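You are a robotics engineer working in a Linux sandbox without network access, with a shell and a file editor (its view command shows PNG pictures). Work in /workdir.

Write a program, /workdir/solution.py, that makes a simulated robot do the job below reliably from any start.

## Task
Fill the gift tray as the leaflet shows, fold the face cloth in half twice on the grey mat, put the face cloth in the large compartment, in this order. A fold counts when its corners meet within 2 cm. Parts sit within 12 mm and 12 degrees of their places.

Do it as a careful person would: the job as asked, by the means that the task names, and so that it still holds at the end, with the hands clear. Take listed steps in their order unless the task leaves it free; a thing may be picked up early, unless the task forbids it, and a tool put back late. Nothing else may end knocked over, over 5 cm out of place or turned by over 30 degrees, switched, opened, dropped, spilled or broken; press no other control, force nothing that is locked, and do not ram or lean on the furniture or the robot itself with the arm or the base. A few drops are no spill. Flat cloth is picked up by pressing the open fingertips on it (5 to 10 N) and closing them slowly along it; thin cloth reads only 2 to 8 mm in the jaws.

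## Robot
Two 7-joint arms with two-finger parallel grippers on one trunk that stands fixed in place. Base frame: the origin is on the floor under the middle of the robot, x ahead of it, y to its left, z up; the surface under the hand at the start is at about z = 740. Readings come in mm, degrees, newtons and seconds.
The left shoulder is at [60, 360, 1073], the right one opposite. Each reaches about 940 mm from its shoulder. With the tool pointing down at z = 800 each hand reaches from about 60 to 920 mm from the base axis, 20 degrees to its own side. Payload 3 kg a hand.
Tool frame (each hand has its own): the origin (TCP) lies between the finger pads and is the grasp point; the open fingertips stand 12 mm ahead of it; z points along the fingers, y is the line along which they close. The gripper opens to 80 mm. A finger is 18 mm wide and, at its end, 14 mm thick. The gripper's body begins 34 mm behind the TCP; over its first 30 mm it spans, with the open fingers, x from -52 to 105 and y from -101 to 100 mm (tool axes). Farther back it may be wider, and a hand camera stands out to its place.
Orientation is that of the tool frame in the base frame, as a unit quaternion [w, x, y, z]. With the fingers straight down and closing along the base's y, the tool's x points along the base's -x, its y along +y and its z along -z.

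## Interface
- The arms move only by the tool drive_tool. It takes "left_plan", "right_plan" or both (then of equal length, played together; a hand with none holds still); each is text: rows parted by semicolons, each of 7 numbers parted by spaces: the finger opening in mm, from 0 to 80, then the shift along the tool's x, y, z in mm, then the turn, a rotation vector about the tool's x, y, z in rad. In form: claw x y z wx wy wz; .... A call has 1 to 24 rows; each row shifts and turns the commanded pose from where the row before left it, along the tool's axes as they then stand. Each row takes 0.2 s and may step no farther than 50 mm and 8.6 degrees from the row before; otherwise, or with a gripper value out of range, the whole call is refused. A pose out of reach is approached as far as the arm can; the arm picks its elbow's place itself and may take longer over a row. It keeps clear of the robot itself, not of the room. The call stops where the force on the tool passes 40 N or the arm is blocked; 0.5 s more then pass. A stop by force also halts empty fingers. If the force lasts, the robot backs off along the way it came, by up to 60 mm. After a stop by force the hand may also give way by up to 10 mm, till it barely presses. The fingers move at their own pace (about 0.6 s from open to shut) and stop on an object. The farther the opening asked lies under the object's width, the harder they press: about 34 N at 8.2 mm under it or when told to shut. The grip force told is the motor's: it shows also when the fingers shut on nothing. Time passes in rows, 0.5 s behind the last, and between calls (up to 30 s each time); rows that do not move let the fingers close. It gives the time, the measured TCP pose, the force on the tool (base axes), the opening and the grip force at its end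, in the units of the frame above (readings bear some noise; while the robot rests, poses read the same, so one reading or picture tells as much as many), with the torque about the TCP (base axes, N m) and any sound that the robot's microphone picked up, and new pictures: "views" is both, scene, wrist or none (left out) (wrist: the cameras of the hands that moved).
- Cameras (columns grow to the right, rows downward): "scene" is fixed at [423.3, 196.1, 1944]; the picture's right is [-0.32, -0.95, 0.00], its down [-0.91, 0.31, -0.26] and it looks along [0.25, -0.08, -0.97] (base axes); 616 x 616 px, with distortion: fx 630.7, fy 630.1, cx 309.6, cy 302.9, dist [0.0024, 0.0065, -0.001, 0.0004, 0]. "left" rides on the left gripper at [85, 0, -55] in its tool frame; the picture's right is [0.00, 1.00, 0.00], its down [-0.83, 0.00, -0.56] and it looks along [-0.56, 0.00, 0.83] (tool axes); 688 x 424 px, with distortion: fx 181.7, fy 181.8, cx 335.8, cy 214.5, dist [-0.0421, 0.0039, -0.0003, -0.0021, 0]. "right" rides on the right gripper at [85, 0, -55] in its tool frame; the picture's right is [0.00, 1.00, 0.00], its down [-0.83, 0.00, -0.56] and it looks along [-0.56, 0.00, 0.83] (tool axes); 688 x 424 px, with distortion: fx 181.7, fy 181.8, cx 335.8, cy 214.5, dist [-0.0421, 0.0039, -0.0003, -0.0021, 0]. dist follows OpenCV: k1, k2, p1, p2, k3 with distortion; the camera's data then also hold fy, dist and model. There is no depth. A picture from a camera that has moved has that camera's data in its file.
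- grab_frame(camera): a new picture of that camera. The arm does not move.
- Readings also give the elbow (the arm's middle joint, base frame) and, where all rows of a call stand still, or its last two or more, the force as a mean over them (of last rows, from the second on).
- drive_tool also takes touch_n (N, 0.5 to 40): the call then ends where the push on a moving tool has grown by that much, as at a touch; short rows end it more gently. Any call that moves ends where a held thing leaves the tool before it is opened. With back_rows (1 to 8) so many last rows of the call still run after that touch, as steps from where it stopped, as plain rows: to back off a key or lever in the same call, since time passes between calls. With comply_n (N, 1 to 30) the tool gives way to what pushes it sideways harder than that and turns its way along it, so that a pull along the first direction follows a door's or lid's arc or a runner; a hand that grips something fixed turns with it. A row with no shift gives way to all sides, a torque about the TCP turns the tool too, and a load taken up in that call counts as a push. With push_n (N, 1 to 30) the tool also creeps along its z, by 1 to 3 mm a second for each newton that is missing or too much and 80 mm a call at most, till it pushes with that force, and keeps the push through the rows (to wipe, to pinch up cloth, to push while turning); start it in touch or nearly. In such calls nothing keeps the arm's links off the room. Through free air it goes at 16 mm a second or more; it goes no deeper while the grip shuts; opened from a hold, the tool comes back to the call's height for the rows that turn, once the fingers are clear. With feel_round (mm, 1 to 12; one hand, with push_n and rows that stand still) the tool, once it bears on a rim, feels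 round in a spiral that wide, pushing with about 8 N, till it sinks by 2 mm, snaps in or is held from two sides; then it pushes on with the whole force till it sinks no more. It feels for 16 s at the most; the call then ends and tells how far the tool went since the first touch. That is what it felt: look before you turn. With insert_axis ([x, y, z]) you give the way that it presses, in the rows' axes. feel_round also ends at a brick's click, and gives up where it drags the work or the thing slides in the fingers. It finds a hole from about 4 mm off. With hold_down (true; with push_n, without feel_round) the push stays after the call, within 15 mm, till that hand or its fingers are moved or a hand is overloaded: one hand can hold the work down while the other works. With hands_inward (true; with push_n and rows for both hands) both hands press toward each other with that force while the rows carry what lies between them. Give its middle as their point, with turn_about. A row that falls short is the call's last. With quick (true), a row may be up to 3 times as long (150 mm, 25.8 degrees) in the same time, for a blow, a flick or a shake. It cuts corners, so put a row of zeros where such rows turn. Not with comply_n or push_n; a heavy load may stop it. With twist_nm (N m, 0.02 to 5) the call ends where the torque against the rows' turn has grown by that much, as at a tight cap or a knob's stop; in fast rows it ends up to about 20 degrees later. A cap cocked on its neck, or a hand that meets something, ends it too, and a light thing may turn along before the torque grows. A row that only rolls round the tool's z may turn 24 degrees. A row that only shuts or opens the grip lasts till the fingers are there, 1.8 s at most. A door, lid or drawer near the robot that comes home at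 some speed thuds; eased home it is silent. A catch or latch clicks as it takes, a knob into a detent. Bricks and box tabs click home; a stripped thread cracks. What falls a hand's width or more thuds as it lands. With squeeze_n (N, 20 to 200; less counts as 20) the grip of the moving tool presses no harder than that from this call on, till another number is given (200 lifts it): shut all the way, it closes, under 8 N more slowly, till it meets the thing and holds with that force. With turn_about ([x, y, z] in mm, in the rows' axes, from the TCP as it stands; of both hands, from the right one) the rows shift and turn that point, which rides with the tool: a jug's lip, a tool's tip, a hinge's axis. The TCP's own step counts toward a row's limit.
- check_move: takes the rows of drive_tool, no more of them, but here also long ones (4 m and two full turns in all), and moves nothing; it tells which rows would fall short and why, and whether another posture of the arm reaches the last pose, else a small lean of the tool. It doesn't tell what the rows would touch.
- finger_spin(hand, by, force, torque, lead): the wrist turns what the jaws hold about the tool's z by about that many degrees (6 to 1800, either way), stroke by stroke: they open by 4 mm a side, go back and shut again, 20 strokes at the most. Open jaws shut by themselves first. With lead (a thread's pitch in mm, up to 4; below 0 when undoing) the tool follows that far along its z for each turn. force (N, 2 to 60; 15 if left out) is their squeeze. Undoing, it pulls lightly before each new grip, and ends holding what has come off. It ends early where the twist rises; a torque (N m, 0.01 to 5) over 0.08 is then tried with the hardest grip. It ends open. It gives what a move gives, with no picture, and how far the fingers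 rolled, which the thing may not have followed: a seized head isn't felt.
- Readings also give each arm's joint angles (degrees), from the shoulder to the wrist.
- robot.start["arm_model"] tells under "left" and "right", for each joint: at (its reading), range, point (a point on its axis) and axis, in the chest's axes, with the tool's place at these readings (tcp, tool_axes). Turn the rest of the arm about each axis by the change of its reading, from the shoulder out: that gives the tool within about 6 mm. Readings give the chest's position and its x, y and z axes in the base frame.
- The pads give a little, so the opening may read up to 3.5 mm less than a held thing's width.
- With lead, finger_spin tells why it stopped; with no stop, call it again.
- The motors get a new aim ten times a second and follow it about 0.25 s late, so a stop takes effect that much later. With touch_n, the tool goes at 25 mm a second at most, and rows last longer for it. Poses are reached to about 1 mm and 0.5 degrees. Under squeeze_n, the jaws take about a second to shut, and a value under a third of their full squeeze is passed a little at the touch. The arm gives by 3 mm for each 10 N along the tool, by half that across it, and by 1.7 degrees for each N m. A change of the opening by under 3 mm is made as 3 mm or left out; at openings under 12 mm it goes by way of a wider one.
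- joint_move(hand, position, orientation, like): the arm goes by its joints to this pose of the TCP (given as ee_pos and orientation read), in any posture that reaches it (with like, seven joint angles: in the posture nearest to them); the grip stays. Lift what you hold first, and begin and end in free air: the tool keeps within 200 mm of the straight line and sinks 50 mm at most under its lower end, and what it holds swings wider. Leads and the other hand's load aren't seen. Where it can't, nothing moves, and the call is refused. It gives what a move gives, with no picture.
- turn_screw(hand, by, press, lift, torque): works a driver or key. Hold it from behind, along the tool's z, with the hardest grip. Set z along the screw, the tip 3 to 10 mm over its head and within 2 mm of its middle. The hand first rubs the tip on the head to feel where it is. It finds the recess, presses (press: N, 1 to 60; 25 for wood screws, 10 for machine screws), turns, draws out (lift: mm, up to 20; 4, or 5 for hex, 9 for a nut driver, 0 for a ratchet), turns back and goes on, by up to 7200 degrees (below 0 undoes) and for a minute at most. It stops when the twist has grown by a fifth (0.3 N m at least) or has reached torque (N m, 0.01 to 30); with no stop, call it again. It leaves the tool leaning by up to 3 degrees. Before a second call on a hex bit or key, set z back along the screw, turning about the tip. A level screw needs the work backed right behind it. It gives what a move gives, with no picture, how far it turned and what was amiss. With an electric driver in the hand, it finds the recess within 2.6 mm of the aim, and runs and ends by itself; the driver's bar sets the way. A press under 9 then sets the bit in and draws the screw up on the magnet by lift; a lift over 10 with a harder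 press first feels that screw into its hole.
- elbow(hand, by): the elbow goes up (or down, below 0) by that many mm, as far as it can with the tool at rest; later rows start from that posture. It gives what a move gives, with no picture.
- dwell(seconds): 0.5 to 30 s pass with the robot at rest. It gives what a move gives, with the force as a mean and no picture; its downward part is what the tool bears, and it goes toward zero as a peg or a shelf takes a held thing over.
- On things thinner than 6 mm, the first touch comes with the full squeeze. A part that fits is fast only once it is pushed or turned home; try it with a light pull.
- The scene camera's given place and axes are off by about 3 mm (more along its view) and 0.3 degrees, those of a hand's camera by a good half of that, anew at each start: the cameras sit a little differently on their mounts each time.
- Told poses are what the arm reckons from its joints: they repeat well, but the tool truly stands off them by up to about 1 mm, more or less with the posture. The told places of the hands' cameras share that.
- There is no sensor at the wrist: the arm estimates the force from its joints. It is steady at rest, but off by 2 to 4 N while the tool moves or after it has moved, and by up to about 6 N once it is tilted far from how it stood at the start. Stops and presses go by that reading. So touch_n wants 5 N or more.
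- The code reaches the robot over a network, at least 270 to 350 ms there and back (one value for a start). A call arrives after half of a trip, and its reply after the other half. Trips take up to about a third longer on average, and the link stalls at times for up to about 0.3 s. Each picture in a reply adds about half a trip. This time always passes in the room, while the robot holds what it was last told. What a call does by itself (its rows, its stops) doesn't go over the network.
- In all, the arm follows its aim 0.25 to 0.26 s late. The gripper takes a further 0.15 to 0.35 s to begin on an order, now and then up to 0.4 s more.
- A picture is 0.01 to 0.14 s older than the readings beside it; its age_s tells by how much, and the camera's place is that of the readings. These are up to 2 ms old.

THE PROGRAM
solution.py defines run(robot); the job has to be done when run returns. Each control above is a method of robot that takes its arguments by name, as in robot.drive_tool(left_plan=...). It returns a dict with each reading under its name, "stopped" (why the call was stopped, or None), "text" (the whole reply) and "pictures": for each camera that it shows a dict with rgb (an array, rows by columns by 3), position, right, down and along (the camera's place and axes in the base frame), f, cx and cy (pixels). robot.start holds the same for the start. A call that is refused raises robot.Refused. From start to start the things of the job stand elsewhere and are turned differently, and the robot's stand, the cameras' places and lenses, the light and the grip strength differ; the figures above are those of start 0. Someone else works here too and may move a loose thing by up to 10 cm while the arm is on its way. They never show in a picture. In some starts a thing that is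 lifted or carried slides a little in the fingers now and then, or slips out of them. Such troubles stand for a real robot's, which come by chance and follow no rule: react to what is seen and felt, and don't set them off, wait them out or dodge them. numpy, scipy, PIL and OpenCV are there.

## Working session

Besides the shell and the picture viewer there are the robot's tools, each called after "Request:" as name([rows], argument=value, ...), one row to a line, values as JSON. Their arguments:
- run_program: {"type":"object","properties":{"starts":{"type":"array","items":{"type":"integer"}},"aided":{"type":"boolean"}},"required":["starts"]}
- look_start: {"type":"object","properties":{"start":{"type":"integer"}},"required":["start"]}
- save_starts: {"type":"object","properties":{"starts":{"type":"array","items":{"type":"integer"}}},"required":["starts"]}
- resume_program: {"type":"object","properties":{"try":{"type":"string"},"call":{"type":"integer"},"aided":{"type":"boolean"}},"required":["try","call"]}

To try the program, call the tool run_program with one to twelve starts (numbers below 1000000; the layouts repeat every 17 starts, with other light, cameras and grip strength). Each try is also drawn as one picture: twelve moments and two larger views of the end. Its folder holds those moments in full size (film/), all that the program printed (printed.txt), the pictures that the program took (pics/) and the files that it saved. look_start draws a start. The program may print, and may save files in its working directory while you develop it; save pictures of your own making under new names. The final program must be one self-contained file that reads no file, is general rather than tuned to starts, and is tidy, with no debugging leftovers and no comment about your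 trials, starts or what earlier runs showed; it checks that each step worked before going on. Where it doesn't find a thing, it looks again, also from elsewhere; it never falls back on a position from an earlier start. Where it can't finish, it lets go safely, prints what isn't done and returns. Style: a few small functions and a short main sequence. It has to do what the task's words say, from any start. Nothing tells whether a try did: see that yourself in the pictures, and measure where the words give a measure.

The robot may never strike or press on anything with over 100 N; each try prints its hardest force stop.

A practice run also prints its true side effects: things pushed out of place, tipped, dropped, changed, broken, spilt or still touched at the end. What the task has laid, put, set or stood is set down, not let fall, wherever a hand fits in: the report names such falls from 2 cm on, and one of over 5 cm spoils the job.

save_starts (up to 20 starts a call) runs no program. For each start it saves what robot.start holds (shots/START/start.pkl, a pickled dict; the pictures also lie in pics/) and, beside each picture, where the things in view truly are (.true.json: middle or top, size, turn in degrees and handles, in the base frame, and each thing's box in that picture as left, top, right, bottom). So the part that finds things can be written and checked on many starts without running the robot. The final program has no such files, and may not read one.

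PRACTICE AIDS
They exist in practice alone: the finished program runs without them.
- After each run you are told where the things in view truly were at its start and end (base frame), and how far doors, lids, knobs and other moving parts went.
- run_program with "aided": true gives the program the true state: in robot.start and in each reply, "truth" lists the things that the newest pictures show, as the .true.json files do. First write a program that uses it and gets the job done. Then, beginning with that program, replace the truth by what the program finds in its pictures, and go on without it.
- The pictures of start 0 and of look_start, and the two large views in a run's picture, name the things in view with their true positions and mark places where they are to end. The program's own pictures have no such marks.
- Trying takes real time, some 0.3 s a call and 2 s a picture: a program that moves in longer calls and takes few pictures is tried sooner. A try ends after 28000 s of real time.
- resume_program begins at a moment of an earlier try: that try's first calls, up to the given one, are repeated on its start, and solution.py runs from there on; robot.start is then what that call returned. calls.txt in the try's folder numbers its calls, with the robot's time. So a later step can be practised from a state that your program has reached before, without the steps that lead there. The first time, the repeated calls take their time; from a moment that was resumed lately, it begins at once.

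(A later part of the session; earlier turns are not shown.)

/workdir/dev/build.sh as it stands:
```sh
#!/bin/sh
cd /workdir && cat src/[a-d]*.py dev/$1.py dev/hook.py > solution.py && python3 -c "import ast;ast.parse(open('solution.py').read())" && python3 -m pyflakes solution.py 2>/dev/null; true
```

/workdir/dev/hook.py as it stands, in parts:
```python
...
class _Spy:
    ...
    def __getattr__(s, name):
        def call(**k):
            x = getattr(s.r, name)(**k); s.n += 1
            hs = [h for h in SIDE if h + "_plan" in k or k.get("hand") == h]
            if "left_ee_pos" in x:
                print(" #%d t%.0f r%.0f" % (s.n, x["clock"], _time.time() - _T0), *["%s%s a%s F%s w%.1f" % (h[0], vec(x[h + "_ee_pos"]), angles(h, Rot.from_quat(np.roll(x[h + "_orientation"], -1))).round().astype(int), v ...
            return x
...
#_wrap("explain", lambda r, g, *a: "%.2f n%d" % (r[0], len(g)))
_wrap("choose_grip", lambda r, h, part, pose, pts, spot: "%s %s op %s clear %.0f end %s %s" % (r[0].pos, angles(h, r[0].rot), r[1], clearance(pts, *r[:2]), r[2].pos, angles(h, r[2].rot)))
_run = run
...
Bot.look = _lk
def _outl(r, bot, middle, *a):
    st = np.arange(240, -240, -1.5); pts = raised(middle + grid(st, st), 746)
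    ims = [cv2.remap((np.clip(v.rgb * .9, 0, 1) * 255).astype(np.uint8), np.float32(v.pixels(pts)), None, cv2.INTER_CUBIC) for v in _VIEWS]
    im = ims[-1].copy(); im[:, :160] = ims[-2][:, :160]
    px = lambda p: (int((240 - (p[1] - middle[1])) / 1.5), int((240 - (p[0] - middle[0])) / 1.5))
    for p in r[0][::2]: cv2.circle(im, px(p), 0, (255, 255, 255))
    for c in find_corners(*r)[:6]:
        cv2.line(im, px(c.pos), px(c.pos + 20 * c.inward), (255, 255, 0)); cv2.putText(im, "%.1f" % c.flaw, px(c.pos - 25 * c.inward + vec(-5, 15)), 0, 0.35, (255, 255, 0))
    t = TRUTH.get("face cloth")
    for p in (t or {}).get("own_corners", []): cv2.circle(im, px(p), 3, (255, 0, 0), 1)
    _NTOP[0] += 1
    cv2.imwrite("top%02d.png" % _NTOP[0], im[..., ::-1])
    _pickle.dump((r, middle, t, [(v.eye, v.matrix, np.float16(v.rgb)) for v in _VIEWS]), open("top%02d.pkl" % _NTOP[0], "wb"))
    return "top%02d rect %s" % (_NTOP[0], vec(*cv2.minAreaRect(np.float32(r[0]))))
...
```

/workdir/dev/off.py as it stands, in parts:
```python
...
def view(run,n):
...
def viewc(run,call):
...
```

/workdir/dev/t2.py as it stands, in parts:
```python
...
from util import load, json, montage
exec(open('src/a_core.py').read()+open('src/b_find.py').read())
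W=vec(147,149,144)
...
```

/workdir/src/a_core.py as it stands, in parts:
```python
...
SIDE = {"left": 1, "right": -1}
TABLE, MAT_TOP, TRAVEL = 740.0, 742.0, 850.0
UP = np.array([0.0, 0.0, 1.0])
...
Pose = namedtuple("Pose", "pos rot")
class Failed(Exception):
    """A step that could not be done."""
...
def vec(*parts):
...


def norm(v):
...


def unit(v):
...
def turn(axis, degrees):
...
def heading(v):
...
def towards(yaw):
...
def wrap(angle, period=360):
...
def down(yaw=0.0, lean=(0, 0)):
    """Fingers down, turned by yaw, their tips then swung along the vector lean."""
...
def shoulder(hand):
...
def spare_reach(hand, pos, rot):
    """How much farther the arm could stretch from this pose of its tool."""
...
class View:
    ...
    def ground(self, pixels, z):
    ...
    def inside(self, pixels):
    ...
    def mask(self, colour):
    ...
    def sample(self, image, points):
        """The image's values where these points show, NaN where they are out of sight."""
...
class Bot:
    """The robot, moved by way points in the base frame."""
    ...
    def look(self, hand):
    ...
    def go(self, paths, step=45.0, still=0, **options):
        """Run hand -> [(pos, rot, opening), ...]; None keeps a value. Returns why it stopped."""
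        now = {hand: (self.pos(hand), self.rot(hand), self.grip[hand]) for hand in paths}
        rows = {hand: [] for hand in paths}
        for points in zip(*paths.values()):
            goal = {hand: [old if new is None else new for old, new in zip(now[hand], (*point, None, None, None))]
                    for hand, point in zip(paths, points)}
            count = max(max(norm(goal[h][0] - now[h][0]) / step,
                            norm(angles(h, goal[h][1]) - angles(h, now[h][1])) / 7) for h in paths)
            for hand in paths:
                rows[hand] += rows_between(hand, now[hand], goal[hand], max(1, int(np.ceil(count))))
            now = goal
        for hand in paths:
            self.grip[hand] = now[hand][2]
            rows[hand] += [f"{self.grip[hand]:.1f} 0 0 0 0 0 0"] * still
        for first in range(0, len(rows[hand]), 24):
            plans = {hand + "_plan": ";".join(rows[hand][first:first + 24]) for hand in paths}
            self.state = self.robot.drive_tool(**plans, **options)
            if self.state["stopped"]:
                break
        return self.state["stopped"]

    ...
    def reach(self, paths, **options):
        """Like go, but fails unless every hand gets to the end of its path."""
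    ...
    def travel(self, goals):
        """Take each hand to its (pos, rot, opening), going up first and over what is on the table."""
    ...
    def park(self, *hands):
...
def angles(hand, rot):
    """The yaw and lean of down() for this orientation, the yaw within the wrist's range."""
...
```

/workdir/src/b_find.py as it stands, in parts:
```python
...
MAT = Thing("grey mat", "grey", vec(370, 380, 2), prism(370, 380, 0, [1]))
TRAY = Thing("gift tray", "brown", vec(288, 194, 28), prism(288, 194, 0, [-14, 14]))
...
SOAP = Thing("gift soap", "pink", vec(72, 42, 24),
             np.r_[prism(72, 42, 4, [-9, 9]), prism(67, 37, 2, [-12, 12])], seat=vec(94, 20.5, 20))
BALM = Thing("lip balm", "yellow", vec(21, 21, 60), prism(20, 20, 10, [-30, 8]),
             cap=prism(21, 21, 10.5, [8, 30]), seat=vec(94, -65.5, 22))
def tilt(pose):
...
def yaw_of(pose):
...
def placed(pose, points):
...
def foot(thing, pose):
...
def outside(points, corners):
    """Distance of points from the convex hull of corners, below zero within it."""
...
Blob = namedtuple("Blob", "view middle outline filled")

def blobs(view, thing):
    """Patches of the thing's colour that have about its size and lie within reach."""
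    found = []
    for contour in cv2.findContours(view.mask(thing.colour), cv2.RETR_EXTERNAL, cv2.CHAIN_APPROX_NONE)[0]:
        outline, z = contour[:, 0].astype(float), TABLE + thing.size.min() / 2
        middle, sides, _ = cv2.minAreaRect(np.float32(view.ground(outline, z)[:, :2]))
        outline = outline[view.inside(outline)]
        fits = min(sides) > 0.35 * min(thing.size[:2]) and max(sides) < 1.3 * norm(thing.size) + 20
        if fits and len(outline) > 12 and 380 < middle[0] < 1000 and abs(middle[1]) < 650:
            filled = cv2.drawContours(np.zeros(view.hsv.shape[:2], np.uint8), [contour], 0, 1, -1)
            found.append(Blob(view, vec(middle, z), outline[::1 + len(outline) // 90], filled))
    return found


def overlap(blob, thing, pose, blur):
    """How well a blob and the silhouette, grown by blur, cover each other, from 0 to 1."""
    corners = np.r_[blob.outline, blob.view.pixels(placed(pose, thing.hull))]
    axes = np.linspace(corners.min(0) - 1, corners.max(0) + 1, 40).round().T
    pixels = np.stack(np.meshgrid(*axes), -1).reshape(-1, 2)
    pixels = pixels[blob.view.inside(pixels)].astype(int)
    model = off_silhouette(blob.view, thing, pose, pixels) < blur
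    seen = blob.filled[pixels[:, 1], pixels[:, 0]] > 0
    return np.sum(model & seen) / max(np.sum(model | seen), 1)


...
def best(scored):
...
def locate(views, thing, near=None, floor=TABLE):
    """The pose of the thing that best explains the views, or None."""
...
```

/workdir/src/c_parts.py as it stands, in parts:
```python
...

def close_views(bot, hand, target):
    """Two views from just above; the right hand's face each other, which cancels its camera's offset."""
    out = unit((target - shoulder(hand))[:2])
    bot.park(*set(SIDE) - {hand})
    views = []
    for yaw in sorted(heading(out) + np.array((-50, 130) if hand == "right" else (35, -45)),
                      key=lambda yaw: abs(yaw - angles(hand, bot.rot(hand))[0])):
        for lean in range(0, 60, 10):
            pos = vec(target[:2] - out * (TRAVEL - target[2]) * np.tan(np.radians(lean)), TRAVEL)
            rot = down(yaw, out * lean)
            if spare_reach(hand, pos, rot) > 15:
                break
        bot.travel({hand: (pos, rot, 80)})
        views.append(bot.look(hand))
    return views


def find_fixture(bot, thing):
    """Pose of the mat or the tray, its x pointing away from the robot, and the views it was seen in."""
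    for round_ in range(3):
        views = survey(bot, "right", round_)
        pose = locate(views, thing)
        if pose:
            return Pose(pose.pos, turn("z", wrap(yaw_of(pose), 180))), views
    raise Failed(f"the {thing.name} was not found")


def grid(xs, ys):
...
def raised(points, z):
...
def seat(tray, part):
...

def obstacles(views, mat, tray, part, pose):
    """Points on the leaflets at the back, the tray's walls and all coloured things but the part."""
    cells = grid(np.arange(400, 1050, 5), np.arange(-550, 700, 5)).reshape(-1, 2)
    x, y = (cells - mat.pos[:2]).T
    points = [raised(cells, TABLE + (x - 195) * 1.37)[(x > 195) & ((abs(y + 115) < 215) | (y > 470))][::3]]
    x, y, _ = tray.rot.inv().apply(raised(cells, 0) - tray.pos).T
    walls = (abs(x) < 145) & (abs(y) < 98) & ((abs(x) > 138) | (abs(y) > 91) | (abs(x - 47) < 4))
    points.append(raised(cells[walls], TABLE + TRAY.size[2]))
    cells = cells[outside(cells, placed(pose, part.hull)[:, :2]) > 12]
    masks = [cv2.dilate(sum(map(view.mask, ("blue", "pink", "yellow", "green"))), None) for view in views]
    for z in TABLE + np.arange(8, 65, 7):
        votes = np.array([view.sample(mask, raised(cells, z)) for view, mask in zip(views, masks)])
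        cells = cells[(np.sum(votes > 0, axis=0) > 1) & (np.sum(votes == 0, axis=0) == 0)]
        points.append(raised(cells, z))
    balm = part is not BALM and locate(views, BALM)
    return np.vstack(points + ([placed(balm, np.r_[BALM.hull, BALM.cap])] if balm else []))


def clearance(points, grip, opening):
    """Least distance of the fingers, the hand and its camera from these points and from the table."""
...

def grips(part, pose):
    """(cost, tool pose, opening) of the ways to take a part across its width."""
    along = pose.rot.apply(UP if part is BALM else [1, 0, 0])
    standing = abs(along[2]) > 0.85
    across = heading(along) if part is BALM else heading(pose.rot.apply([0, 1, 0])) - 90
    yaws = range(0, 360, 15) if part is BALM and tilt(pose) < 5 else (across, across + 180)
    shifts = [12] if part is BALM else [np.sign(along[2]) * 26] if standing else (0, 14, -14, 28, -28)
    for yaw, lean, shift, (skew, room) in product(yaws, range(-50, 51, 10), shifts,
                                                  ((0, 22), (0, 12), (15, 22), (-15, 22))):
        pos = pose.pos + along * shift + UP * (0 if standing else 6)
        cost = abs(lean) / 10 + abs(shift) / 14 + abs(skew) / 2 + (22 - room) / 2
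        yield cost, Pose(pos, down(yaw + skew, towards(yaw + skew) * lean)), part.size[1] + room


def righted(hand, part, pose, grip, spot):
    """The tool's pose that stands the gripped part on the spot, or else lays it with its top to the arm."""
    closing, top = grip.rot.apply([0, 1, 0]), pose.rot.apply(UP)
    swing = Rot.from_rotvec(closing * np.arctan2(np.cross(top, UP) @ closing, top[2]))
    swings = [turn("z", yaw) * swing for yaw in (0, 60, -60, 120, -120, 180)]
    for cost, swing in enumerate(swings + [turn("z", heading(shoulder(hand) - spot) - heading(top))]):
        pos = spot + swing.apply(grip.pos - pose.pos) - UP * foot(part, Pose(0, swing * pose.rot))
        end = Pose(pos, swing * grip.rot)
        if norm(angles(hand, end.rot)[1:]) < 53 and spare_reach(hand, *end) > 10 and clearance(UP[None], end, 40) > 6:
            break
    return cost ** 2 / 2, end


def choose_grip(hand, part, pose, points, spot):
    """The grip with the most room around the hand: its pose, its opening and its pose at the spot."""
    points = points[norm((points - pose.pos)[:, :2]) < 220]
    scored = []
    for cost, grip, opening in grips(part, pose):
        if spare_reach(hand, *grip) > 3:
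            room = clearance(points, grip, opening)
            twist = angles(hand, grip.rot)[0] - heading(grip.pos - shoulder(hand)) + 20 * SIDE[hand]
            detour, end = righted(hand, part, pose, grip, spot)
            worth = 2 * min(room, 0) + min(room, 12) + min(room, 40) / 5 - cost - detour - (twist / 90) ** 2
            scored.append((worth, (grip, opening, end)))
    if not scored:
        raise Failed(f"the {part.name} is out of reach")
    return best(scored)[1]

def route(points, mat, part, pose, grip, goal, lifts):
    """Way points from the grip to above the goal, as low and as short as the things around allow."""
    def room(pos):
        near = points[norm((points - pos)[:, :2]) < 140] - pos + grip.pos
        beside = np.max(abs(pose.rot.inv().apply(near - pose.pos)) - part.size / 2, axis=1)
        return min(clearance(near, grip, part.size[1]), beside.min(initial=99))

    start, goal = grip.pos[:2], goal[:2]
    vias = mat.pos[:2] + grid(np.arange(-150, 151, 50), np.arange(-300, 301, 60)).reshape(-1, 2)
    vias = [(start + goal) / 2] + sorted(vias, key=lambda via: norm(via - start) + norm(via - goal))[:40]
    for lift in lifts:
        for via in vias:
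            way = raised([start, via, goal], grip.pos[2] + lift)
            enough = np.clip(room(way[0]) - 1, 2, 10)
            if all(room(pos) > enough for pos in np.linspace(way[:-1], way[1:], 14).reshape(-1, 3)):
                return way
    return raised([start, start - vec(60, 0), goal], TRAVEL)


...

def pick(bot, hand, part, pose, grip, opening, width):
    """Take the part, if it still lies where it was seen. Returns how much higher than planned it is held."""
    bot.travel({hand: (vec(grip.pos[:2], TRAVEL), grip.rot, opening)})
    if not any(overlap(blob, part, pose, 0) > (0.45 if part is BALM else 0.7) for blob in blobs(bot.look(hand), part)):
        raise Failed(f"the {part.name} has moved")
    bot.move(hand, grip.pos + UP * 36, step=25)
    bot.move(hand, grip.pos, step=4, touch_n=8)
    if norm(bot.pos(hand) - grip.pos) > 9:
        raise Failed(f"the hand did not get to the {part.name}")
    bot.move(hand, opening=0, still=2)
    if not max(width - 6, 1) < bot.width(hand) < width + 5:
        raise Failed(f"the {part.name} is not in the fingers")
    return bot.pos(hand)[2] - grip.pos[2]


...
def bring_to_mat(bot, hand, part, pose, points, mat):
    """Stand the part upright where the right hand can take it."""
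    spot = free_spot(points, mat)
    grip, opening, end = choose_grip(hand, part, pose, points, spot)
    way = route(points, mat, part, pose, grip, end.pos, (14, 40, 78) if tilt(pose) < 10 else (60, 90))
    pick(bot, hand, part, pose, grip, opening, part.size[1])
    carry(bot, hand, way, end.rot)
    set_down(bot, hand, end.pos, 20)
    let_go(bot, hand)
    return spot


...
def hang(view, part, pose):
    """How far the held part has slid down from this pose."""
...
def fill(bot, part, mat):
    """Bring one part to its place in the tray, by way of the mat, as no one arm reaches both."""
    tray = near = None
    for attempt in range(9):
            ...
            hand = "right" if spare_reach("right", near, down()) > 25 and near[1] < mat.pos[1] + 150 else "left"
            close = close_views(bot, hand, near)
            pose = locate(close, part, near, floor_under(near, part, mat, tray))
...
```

View /tmp/a.png

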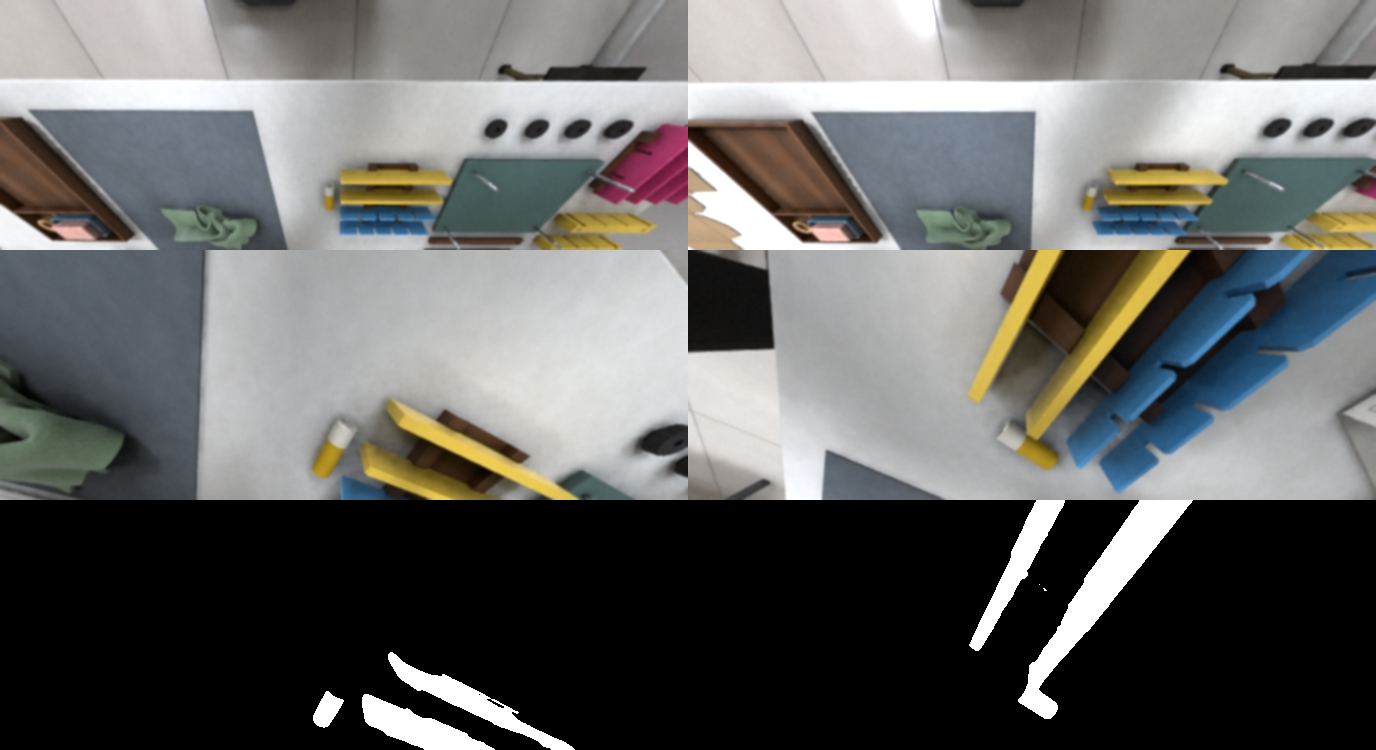

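```bash
cd /workdir && cat > /tmp/t.py <<'EOF'
exec(open('/workdir/dev/off.py').read())
for run,calls in (('019_start6',(356,358,360,362)),('018_start4',(154,156,158)),('018_start3',(19,38)),('018_start7',(19,21,23)),('018_start9',(19,21,23)),('018_start0',(17,19)),('018_start16',(17,19))):
  for c in calls:
    v=viewc(run,c); m=cv2.erode(v.mask('yellow'),None)
    n,lab,st,cen=cv2.connectedComponentsWithStats(m); out=[]
    for k in range(1,n):
        g=v.ground(cen[k:k+1],760)[0]
        if st[k,4]>8 and g[1]<620:
            x=v.hsv[lab==k]; out.append('%d@%d,%d H%s S%s'%(st[k,4],g[0],g[1],np.percentile(x[:,0],[10,90]).round().astype(int),(np.percentile(x[:,1],[10,50,90])*100).round().astype(int)))
    print(run,c,' | '.join(out))
EOF
python3 /tmp/t.py
```

```text
019_start6 356 2783@602,382 H[44 47] S[61 65 75] | 67@643,253 H[45 46] S[71 78 81]
019_start6 358 2843@602,385 H[44 47] S[59 63 72] | 72@642,249 H[45 46] S[71 78 82]
019_start6 360 2864@579,367 H[45 47] S[53 63 66] | 526@643,250 H[46 46] S[76 81 82] | 2954@625,342 H[45 47] S[61 66 72]
019_start6 362 2924@573,333 H[45 47] S[59 63 65] | 7390@626,354 H[45 47] S[61 66 73]
018_start4 154 50@585,303 H[44 45] S[72 76 78] | 2704@652,439 H[44 46] S[59 63 69]
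018_start4 156 282@585,306 H[44 45] S[71 76 77] | 445@625,355 H[45 46] S[61 63 63]
018_start4 158 33561@659,457 H[45 46] S[61 65 74] | 287@588,316 H[43 45] S[71 77 79]
018_start3 19 1443@581,436 H[44 47] S[55 61 64] | 1433@628,438 H[44 47] S[60 66 72] | 39@636,269 H[45 46] S[69 75 78]
018_start3 38 1333@577,437 H[44 47] S[58 62 65] | 1349@624,437 H[44 47] S[57 62 65] | 12@635,268 H[44 45] S[67 68 71]
018_start7 19 1419@581,436 H[44 47] S[55 60 64] | 1369@627,436 H[44 46] S[60 65 72] | 35@630,288 H[45 46] S[70 73 76]
018_start7 21 
018_start7 23 26465@607,411 H[44 46] S[64 67 85] | 440@629,296 H[45 46] S[74 79 81]
018_start9 19 1429@580,437 H[45 48] S[55 60 63] | 1387@626,438 H[44 47] S[58 64 71] | 37@721,287 H[45 47] S[71 75 77]
018_start9 21 1844@580,406 H[46 48] S[58 63 66] | 1753@625,380 H[44 47] S[59 66 72]
018_start9 23 1353@573,351 H[46 47] S[60 65 66] | 3801@626,378 H[44 47] S[57 66 69] | 432@723,296 H[45 47] S[74 80 83]
018_start0 17 17@572,398 H[44 45] S[67 70 73] | 2787@651,533 H[44 47] S[60 63 70]
018_start0 19 82@575,396 H[44 45] S[69 76 78] | 2928@651,536 H[44 47] S[58 62 70]
018_start16 17 1398@582,435 H[44 47] S[57 61 64] | 1381@628,435 H[45 47] S[60 66 72]
018_start16 19 55@496,288 H[44 45] S[67 73 76] | 1447@582,435 H[44 47] S[55 60 64] | 1406@628,437 H[44 47] S[59 66 71]
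```

```bash
cd /workdir && python3 - <<'EOF'
def rep(a,b):
    global s
    assert s.count(a)==1,(s.count(a),a)
    s=s.replace(a,b)
p='src/b_find.py'; s=open(p).read()
a=s.index('def blobs'); b=s.index('def overlap')
s=s[:a]+'''def contours(mask):
    return cv2.findContours(np.uint8(mask), cv2.RETR_EXTERNAL, cv2.CHAIN_APPROX_NONE)[0]


def blobs(view, thing):
    """Patches of the thing's colour and size within reach; its deeper tone parts it from like neighbours."""
    found, mask = [], view.mask(thing.colour)
    for saturation in (0, 0.73):
        for contour in contours(mask & (view.hsv[..., 1] > saturation)):
            outline, z = contour[:, 0].astype(float), TABLE + thing.size.min() / 2
            middle, sides, _ = cv2.minAreaRect(np.float32(view.ground(outline, z)[:, :2]))
            outline = outline[view.inside(outline)]
            fits = min(sides) > 0.35 * min(thing.size[:2]) and max(sides) < 1.3 * norm(thing.size) + 20
            if fits and len(outline) > 12 and 380 < middle[0] < 1000 and abs(middle[1]) < 650:
                filled = cv2.drawContours(np.zeros_like(mask), [contour], 0, 1, -1)
                found.append(Blob(view, vec(middle, z), outline[::1 + len(outline) // 90], filled))
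                mask = mask & ~filled
    return found


'''+s[b:]
open(p,'w').write(s)

p='src/c_parts.py'; s=open(p).read()
a=s.index('def close_views'); b=s.index('def find_fixture')
s=s[:a]+'''def close_views(bot, hand, target, round_=0, z=TRAVEL):
    """Two views from just above; the right hand's face each other, which cancels its camera's offset."""
    out = unit((target - shoulder(hand))[:2])
    yaws = heading(out) + vec((-50, 130) if hand == "right" else (35, -45)) + (0, 45, -35)[round_ % 3]
    bot.park(*set(SIDE) - {hand})
    views = []
    for yaw in sorted(yaws, key=lambda yaw: abs(yaw - angles(hand, bot.rot(hand))[0])):
        for lean in range(0, 60, 10):
            pos, rot = vec(target[:2] - out * (z - target[2]) * np.tan(np.radians(lean)), z), down(yaw, out * lean)
            if spare_reach(hand, pos, rot) > 15:
                break
        bot.travel({hand: (pos, rot, 80)})
        views.append(bot.look(hand))
    return views


'''+s[b:]
a=s.index('def obstacles'); b=s.index('    masks = [cv2.dilate')
s=s[:a]+'''TABLE_CELLS = grid(np.arange(400, 1050, 5), np.arange(-550, 700, 5)).reshape(-1, 2)


def fixtures(mat, tray):
    """Points on the leaflets that stand behind the mat and on the tray's walls."""
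    x, y = (TABLE_CELLS - mat.pos[:2]).T
    leaflets = raised(TABLE_CELLS, TABLE + (x - 195) * 1.37)[(x > 195) & ((abs(y + 115) < 215) | (y > 470))]
    x, y, _ = tray.rot.inv().apply(raised(TABLE_CELLS, 0) - tray.pos).T
    walls = (abs(x) < 145) & (abs(y) < 98) & ((abs(x) > 138) | (abs(y) > 91) | (abs(x - 47) < 4))
    return np.r_[leaflets[::3], raised(TABLE_CELLS[walls], TABLE + TRAY.size[2])]


def obstacles(views, mat, tray, part, pose):
    """Points on the fixtures and on all coloured things but the part."""
    points = [fixtures(mat, tray)]
    cells = TABLE_CELLS[outside(TABLE_CELLS, placed(pose, part.hull)[:, :2]) > 12]
'''+s[b:]
a=s.index('def grips'); b=s.index('def route')
s=s[:a]+'''def grips(part, pose):
    """(cost, tool pose, width, opening) of the ways to take a part."""
    along = pose.rot.apply(UP if part is BALM else [1, 0, 0])
    standing = abs(along[2]) > 0.85
    across = heading(along) if part is BALM else heading(pose.rot.apply([0, 1, 0])) - 90
    yaws = range(0, 360, 15) if part is BALM and tilt(pose) < 5 else (across, across + 180)
    shifts = [12] if part is BALM else [np.sign(along[2]) * 26] if standing else (0, 14, -14, 28, -28)
    for yaw, lean, shift, (skew, room) in product(yaws, range(-50, 51, 10), shifts,
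                                                  ((0, 22), (0, 12), (15, 22), (-15, 22))):
        grip = Pose(pose.pos + along * shift + UP * (0 if standing else 6), down(yaw + skew, towards(yaw + skew) * lean))
        yield abs(lean) / 10 + abs(shift) / 14 + (abs(skew) + 22 - room) / 2, grip, part.size[1], part.size[1] + room
    if part is BALM and not standing:
        for yaw in (across - 90, across + 90):
            yield 10, Pose(pose.pos + UP * 6, down(yaw)), part.size[2], 80


def righted(hand, part, pose, grip, spot):
    """Cost and tool pose of standing the gripped part on the spot, or else of laying it with its top to the arm."""
    closing, top = grip.rot.apply([0, 1, 0]), pose.rot.apply(UP)
    swing = Rot.from_rotvec(closing * np.arctan2(np.cross(top, UP) @ closing, top[2]))
    swings = [(abs(yaw) / 30, turn("z", yaw) * swing) for yaw in (0, 60, -60, 120, -120, 180) if abs(closing @ top) < 0.5]
    for cost, swing in swings + [(18, turn("z", heading(shoulder(hand) - spot) - heading(top)))]:
        pos = spot + swing.apply(grip.pos - pose.pos) - UP * foot(part, Pose(0, swing * pose.rot))
        end = Pose(pos, swing * grip.rot)
        if norm(angles(hand, end.rot)[1:]) < 53 and spare_reach(hand, *end) > 10 and clearance(UP[None], end, 40) > 6:
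            break
    return cost, end


def choose_grip(hand, part, pose, points, spot):
    """The grip with the most room around the hand: its pose, width and opening, and its pose at the spot."""
    points = points[norm((points - pose.pos)[:, :2]) < 220]
    scored = []
    for cost, grip, width, opening in grips(part, pose):
        if spare_reach(hand, *grip) > 3:
            room = clearance(points, grip, opening)
            twist = angles(hand, grip.rot)[0] - heading(grip.pos - shoulder(hand)) + 20 * SIDE[hand]
            detour, end = righted(hand, part, pose, grip, spot)
            worth = 4 * min(room, 0) + min(room, 12) + min(room, 25) / 10 - cost - detour - (twist / 90) ** 2
            scored.append((worth, (grip, width, opening, end)))
    if not scored:
        raise Failed(f"the {part.name} is out of reach")
    return best(scored)[1]


'''+s[b:]
rep('grip, opening, end = choose_grip','grip, width, opening, end = choose_grip')
rep('pick(bot, hand, part, pose, grip, opening, part.size[1])','pick(bot, hand, part, pose, grip, opening, width)')
rep('close = close_views(bot, hand, near)','close = close_views(bot, hand, near, attempt // 2)')
open(p,'w').write(s)

p='src/a_core.py'; s=open(p).read()
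rep('''            if self.state["stopped"]:
                break
''','''            if self.state["stopped"]:
                break
''')
open(p,'w').write(s)

p='dev/hook.py'; s=open(p).read()
rep('r[1], clearance(pts, *r[:2]), r[2].pos, angles(h, r[2].rot)','r[2], clearance(pts, r[0], r[2]), r[3].pos, angles(h, r[3].rot)')
rep('(x["stopped"] or "")[:90]','(x["stopped"] or "")[:400 if "limit" in (x["stopped"] or "") else 90].replace("the force on the tool changed by as much as was asked; the", "touch")')
rep('def _outl(r, bot, middle, *a):','def _outl(r, _VIEWS, middle, *a):')
open(p,'w').write(s)
EOF
cat > src/d_cloth.py <<'EOF'
# ---------------------------------------------------------------- seeing the cloth

CLOTH = 268.0
Corner = namedtuple("Corner", "flaw pos inward")
Bite = namedtuple("Bite", "edge inward yaw")


def turned(v, degrees):
    return v @ turn("z", degrees).as_matrix()[:2, :2].T


def cloth_views(bot, middle):
    """Four views from around a point of the mat."""
    views = []
    for x in sorted((-90, 90), key=lambda x: abs(middle[0] + x - bot.pos("right")[0])):
        bot.travel({hand: (vec(middle + vec(x, 110 * side), 1010), down(-90 * side, (0, -10 * side)), 80)
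                    for hand, side in SIDE.items()})
        views += [bot.look(hand) for hand in SIDE]
    return views


def cloth_outline(views, middle, z=MAT_TOP + 4):
    """The cloth's outline, anticlockwise in steps of 2 mm, and how far the views differ along it."""
    steps = np.arange(-280, 281)
    votes = np.array([view.sample(view.mask("green"), raised(middle + grid(steps, steps), z)) for view in views])
    in_any = np.any(votes > 0, axis=0)
    in_all = cv2.medianBlur(np.uint8(in_any & ~np.any(votes == 0, axis=0)), 5)
    contour = max(contours(in_all), key=cv2.contourArea, default=[])
    if len(contour) < 200:
        raise Failed("the face cloth was not found")
    cells = contour[:, 0, ::-1]
    length = np.cumsum(norm(cells - np.roll(cells, 4, axis=0))) / 4
    cells = cells[np.searchsorted(length, np.arange(0, length[-1], 2))]
    differ = cv2.blur(np.float32(in_any > in_all), (31, 31)) * 31
    return middle + steps[cells], differ[tuple(cells.T)]


def find_corners(outline, differ):
    """Tips of the outline, best first: a true corner is square, straight-edged and lies low."""
    ahead, behind = (np.array([np.roll(outline, k * way, axis=0) - outline for k in range(4, 20)]) for way in (-1, 1))
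    legs = np.r_[turned(ahead, 45), turned(behind, -45)]
    inward = legs.sum(0) / norm(legs.sum(0))[:, None]
    flaws = np.mean(abs(np.sum(legs * turned(inward, 90), axis=-1)), axis=0)
    corners = []
    for i in np.argsort(flaws):
        if flaws[i] < 11 and all(norm(outline[i] - corner.pos) > 30 for corner in corners):
            corners.append(Corner(flaws[i] + differ[i] / 4, outline[i], inward[i]))
    return sorted(corners, key=lambda corner: corner.flaw)


def share_open(outline):
    return cv2.contourArea(np.float32(outline)) / CLOTH ** 2


def oblong(outline):
    """Near right, far right, far left and near left corner of a cloth that lies about square to the robot."""
    corners = []
    for way in np.array([(-1, -1), (1, -1), (1, 1), (-1, 1)]):
        tip = outline[np.argmax(outline @ way)]
        around = (outline - tip)[norm(outline - tip) < 26] * way
        corners.append(tip + way * (np.percentile(around, 78, axis=0) - 1))
    return np.array(corners)


def misfit(outline, depth, width):
    """How far, at most, the outline strays from a rectangle of this size."""
    corners = oblong(outline)
    local = turned(outline - corners.mean(0), 90 - heading(corners[2:].sum(0) - corners[:2].sum(0)))
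    return abs(np.max(abs(local) - vec(depth, width) / 2, axis=1)).max()


# ---------------------------------------------------------------- handling the cloth

def pinch(bot, bites, depth=36, lean=5, push=7):
    """Take each hand's bite: one finger beside the cloth's edge, the other pressed on it."""
    opening = depth + 7
    above = {hand: vec(edge + inward * (depth - opening / 2), MAT_TOP + 45) for hand, (edge, inward, _) in bites.items()}
    bot.travel({hand: (above[hand], down(bite.yaw, bite.inward * lean), opening) for hand, bite in bites.items()})
    bot.go({hand: [(above[hand] - UP * 28,)] for hand in bites}, step=4, touch_n=8)
    bot.go({hand: [()] * 5 for hand in bites}, push_n=push)
    stopped = bot.go({hand: [(bot.pos(hand) + vec(bite.inward, 0) * max(0, share - 0.1) * opening / 2, None,
                              opening * (1 - share)) for share in np.linspace(0, 1, 13)]
                      for hand, bite in bites.items()}, push_n=push, still=2)
    if stopped:
        raise Failed(stopped)
    check_hold(bot, bites)


def check_hold(bot, hands):
    if any(bot.width(hand) < 1 for hand in hands):
        raise Failed("the face cloth is not in the fingers")


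def release(bot, hands, opening):
    check_hold(bot, hands)
    bot.go({hand: [(None, None, opening), (), (bot.pos(hand) + UP * 45,)] for hand in hands})


def put_back(bot, middle):
    """After a mishap, lower onto the mat whatever is still held of the cloth."""
    held = [hand for hand in SIDE if bot.grip[hand] == 0 and 1 < bot.width(hand) < 20]
    if held and bot.pos(held[0])[2] > MAT_TOP + 30:
        bot.park(*set(SIDE) - set(held))
        shift = middle + vec(60, 0) - np.mean([bot.pos(hand)[:2] for hand in held], axis=0)
        bot.go({hand: [(vec(bot.pos(hand)[:2] + shift, z),) for z in (max(bot.pos(hand)[2], TRAVEL), MAT_TOP + 45)]
                for hand in held}, step=25)
    bot.go({hand: [(None, None, 70), (), (vec(bot.pos(hand)[:2], max(bot.pos(hand)[2], TRAVEL)),)] for hand in SIDE})


def corner_bite(corner, yaw, inset):
    """The bite at a corner for a hand whose yaw looks along the edge that it takes."""
    inward = towards(yaw + 90) * np.sign(towards(yaw + 90) @ corner.inward)
    return Bite(corner.pos + inset * corner.inward - 15 * inward, inward, yaw)


def choose_bites(outline, corners, points, inset):
    """Two corners that seem to share an edge, else the best single one."""
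    def feasible(hand, bite):
        grip = Pose(vec(bite.edge + 15 * bite.inward, MAT_TOP + 14), down(bite.yaw, 5 * bite.inward))
        return spare_reach(hand, *grip) > 0 and clearance(points, grip, 43) > 4

    scored = []
    for left, right in product(corners, repeat=2):
        line = right.pos - left.pos
        if 170 < norm(line) < CLOTH + 12 and abs(heading(line) + 90) < 58:
            across = (outline - left.pos) @ turned(unit(line), 90)
            beyond = min(across.max(), -across.min())
            flaw = left.flaw + right.flaw + beyond / 8 + abs(CLOTH - norm(line)) / 20 + abs(line[0]) / 100
            scored.append((-flaw, {"left": corner_bite(left, heading(line), inset),
                                   "right": corner_bite(right, heading(-line), inset)}))
    for corner, hand, skew in product(corners, SIDE, (45, 135, 225, 315)):
        yaw = wrap(heading(corner.inward) + skew)
        scored.append((-40 - corner.flaw - abs(yaw + 45 * SIDE[hand]) / 90, {hand: corner_bite(corner, yaw, inset)}))
    for _, bites in sorted(scored, key=lambda pair: -pair[0]):
        if all(feasible(*bite) for bite in bites.items()):
            return bites
    raise Failed("the face cloth is out of reach")


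def spread(bot, hands, middle):
    """Let the cloth hang. Two hands draw it over the table's edge onto the mat, one lays it across."""
    def path(half, *points):
        return {hand: [(vec(middle + vec(x, SIDE[hand] * half), z), down(-90 * SIDE[hand])) for x, z in points]
                for hand in hands}

    bot.reach({hand: [(bot.pos(hand) + UP * 70,)] for hand in hands}, step=20)
    half = norm(bot.pos("left") - bot.pos("right")) / 2
    if len(hands) == 2:
        bot.reach(path(half, (-60, 980), (-235, 1040)), step=35)
        if half < 112:
            bot.go(path(150, (-235, 1040)), step=2, touch_n=6)
            half = norm(bot.pos("left") - bot.pos("right")) / 2 - 1
        bot.reach(path(half, (-235, 830), (-155, 790), (72, 775), (107, 764)), step=30)
    else:
        for half, z in ((0, 1000), (-70, 1130), (-50, 1000), (150, 790)):
            bot.reach(path(half, (-70, z)), step=35)
    release(bot, hands, 70)


def flatten(bot, middle, points):
    """Spread the cloth until it lies open and square about the middle, and return its corners."""
    before = 0
    for _ in range(7):
        outline, differ = cloth_outline(cloth_views(bot, middle), middle)
        corners, share = oblong(outline), share_open(outline)
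        print("  flat?", share, misfit(outline, CLOTH, CLOTH), corners.tolist())
        if misfit(outline, CLOTH, CLOTH) < 12 and abs(abs(corners - middle) - CLOTH / 2).max() < 20:
            return corners
        doubled = 0.4 < share < min(0.7, before + 0.08)  # a bite at the rim would take both layers again
        bites = choose_bites(outline, find_corners(outline, differ), points, 46 if doubled else 21)
        before = 0 if doubled else share
        try:
            bot.park(*set(SIDE) - set(bites))
            pinch(bot, bites, *((21, 0, 5) if doubled else ()))
            spread(bot, bites, middle)
        except Failed as reason:
            print(f"Looking again: {reason}")
            put_back(bot, middle)
    raise Failed("the face cloth could not be spread out")


def fold(bot, bites, ends, height):
    """Carry the pinched edge along an arch to the hands' end points and let go."""
    paths = {}
    for hand, bite in bites.items():
        start, lean = bot.pos(hand), angles(hand, bot.rot(hand))[1:]
        paths[hand] = [(start + (ends[hand] - start) * s + UP * height * (1 - abs(1 - 2 * s) ** 1.35) ** (1 / 1.35),
                        down(bite.yaw, lean * (1 - s) - 10 * s * bite.inward))
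                       for s in np.sin(np.linspace(0.15, np.pi / 2, 16)) ** 2]
    bot.reach(paths)
    release(bot, bites, 60)


def first_fold(bot, corners):
    """Both hands lay the far corners on the near ones."""
    inward, left = unit(corners[0] + corners[3] - corners[1] - corners[2]), unit(corners[2] - corners[1])
    sides = {"right": corners[:2], "left": corners[:1:-1]}
    bites = {hand: Bite(far - 16 * SIDE[hand] * left, inward, heading(-SIDE[hand] * left))
             for hand, (near, far) in sides.items()}
    pinch(bot, bites)
    fold(bot, bites, {hand: vec(near - 16 * SIDE[hand] * left - 28 * inward, MAT_TOP + 28)
                      for hand, (near, far) in sides.items()}, 95)


def second_fold(bot, corners):
    """The left hand lays both layers of the left edge on the right one."""
    inward = unit(corners[0] - corners[3])
    back = 50 * turned(inward, 90)
    bites = {"left": Bite(corners[3] + back, inward, heading(back))}
    bot.park("right")
    pinch(bot, bites, 38, 9)
    fold(bot, bites, {"left": vec(corners[0] + back - 33 * inward, MAT_TOP + 40)}, 85)


def stow(bot, corners, tray):
    """Draw the folded cloth by its open side over the tray's wall into the large compartment."""
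    inward = unit(corners[3] - corners[0])
    back = turned(inward, -90)
    bot.park("left")
    pinch(bot, {"right": Bite(corners[0] + 52 * back - 3 * inward, inward, heading(back))}, 63, 11, 9)
    x = -47 + 52 - (corners.mean(0) - corners[0]) @ back
    way = [(placed(tray, vec(x, y, z)), tray.rot * down(0, (0, lean)))
           for y, z, lean in ((135, 52, 20), (60, 48, 20), (-5, 36, 20), (-25, 26, 15))]
    bot.reach({"right": [(bot.pos("right") + vec(-10 * inward, 30), down(heading(back), 15 * inward))] + way}, step=22)
    release(bot, ["right"], 70)


EOF
cat > dev/m_cloth.py <<'EOF'
def gaps(tag):
    C = np.array(TRUTH["face cloth"]["own_corners"])[:, :2]
    print(tag, sorted(int(norm(C[i] - C[j])) for i in range(4) for j in range(i)), TRUTH["face cloth"]["top_z"])

def run(robot):
    bot = Bot(robot)
    mat, views = find_fixture(bot, MAT)
    tray = locate(views, TRAY); tray = Pose(tray.pos, turn("z", wrap(yaw_of(tray), 180)))
    middle = vec(mat.pos[0] - 45, mat.pos[1] * 0.6)
    points = np.vstack([fixtures(mat, tray), placed(seat(tray, SOAP), SOAP.hull), placed(seat(tray, BALM), BALM.cap)])
    corners = flatten(bot, middle, points)
    first_fold(bot, corners)
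    outline, _ = cloth_outline(cloth_views(bot, middle - vec(67, 0)), middle, MAT_TOP + 8)
    corners = oblong(outline); gaps("FOLD1"); print("  ", corners.tolist(), misfit(outline, 135, CLOTH))
    second_fold(bot, corners)
    outline, _ = cloth_outline(cloth_views(bot, middle - vec(67, 67)), middle, MAT_TOP + 12)
    corners = oblong(outline); gaps("FOLD2"); print("  ", corners.tolist(), misfit(outline, 135, 135))
    stow(bot, corners, tray)
    comp = placed(tray, vec(-47, 0, 0))
    outline, _ = cloth_outline(close_views(bot, "right", comp, 0, 960), comp[:2], MAT_TOP + 16)
    gaps("STOWED"); print("  ", (oblong(outline) - comp[:2]).round().tolist(), misfit(outline, 135, 135))
EOF
dev/build.sh m_cloth
```

```text
(no output)
```

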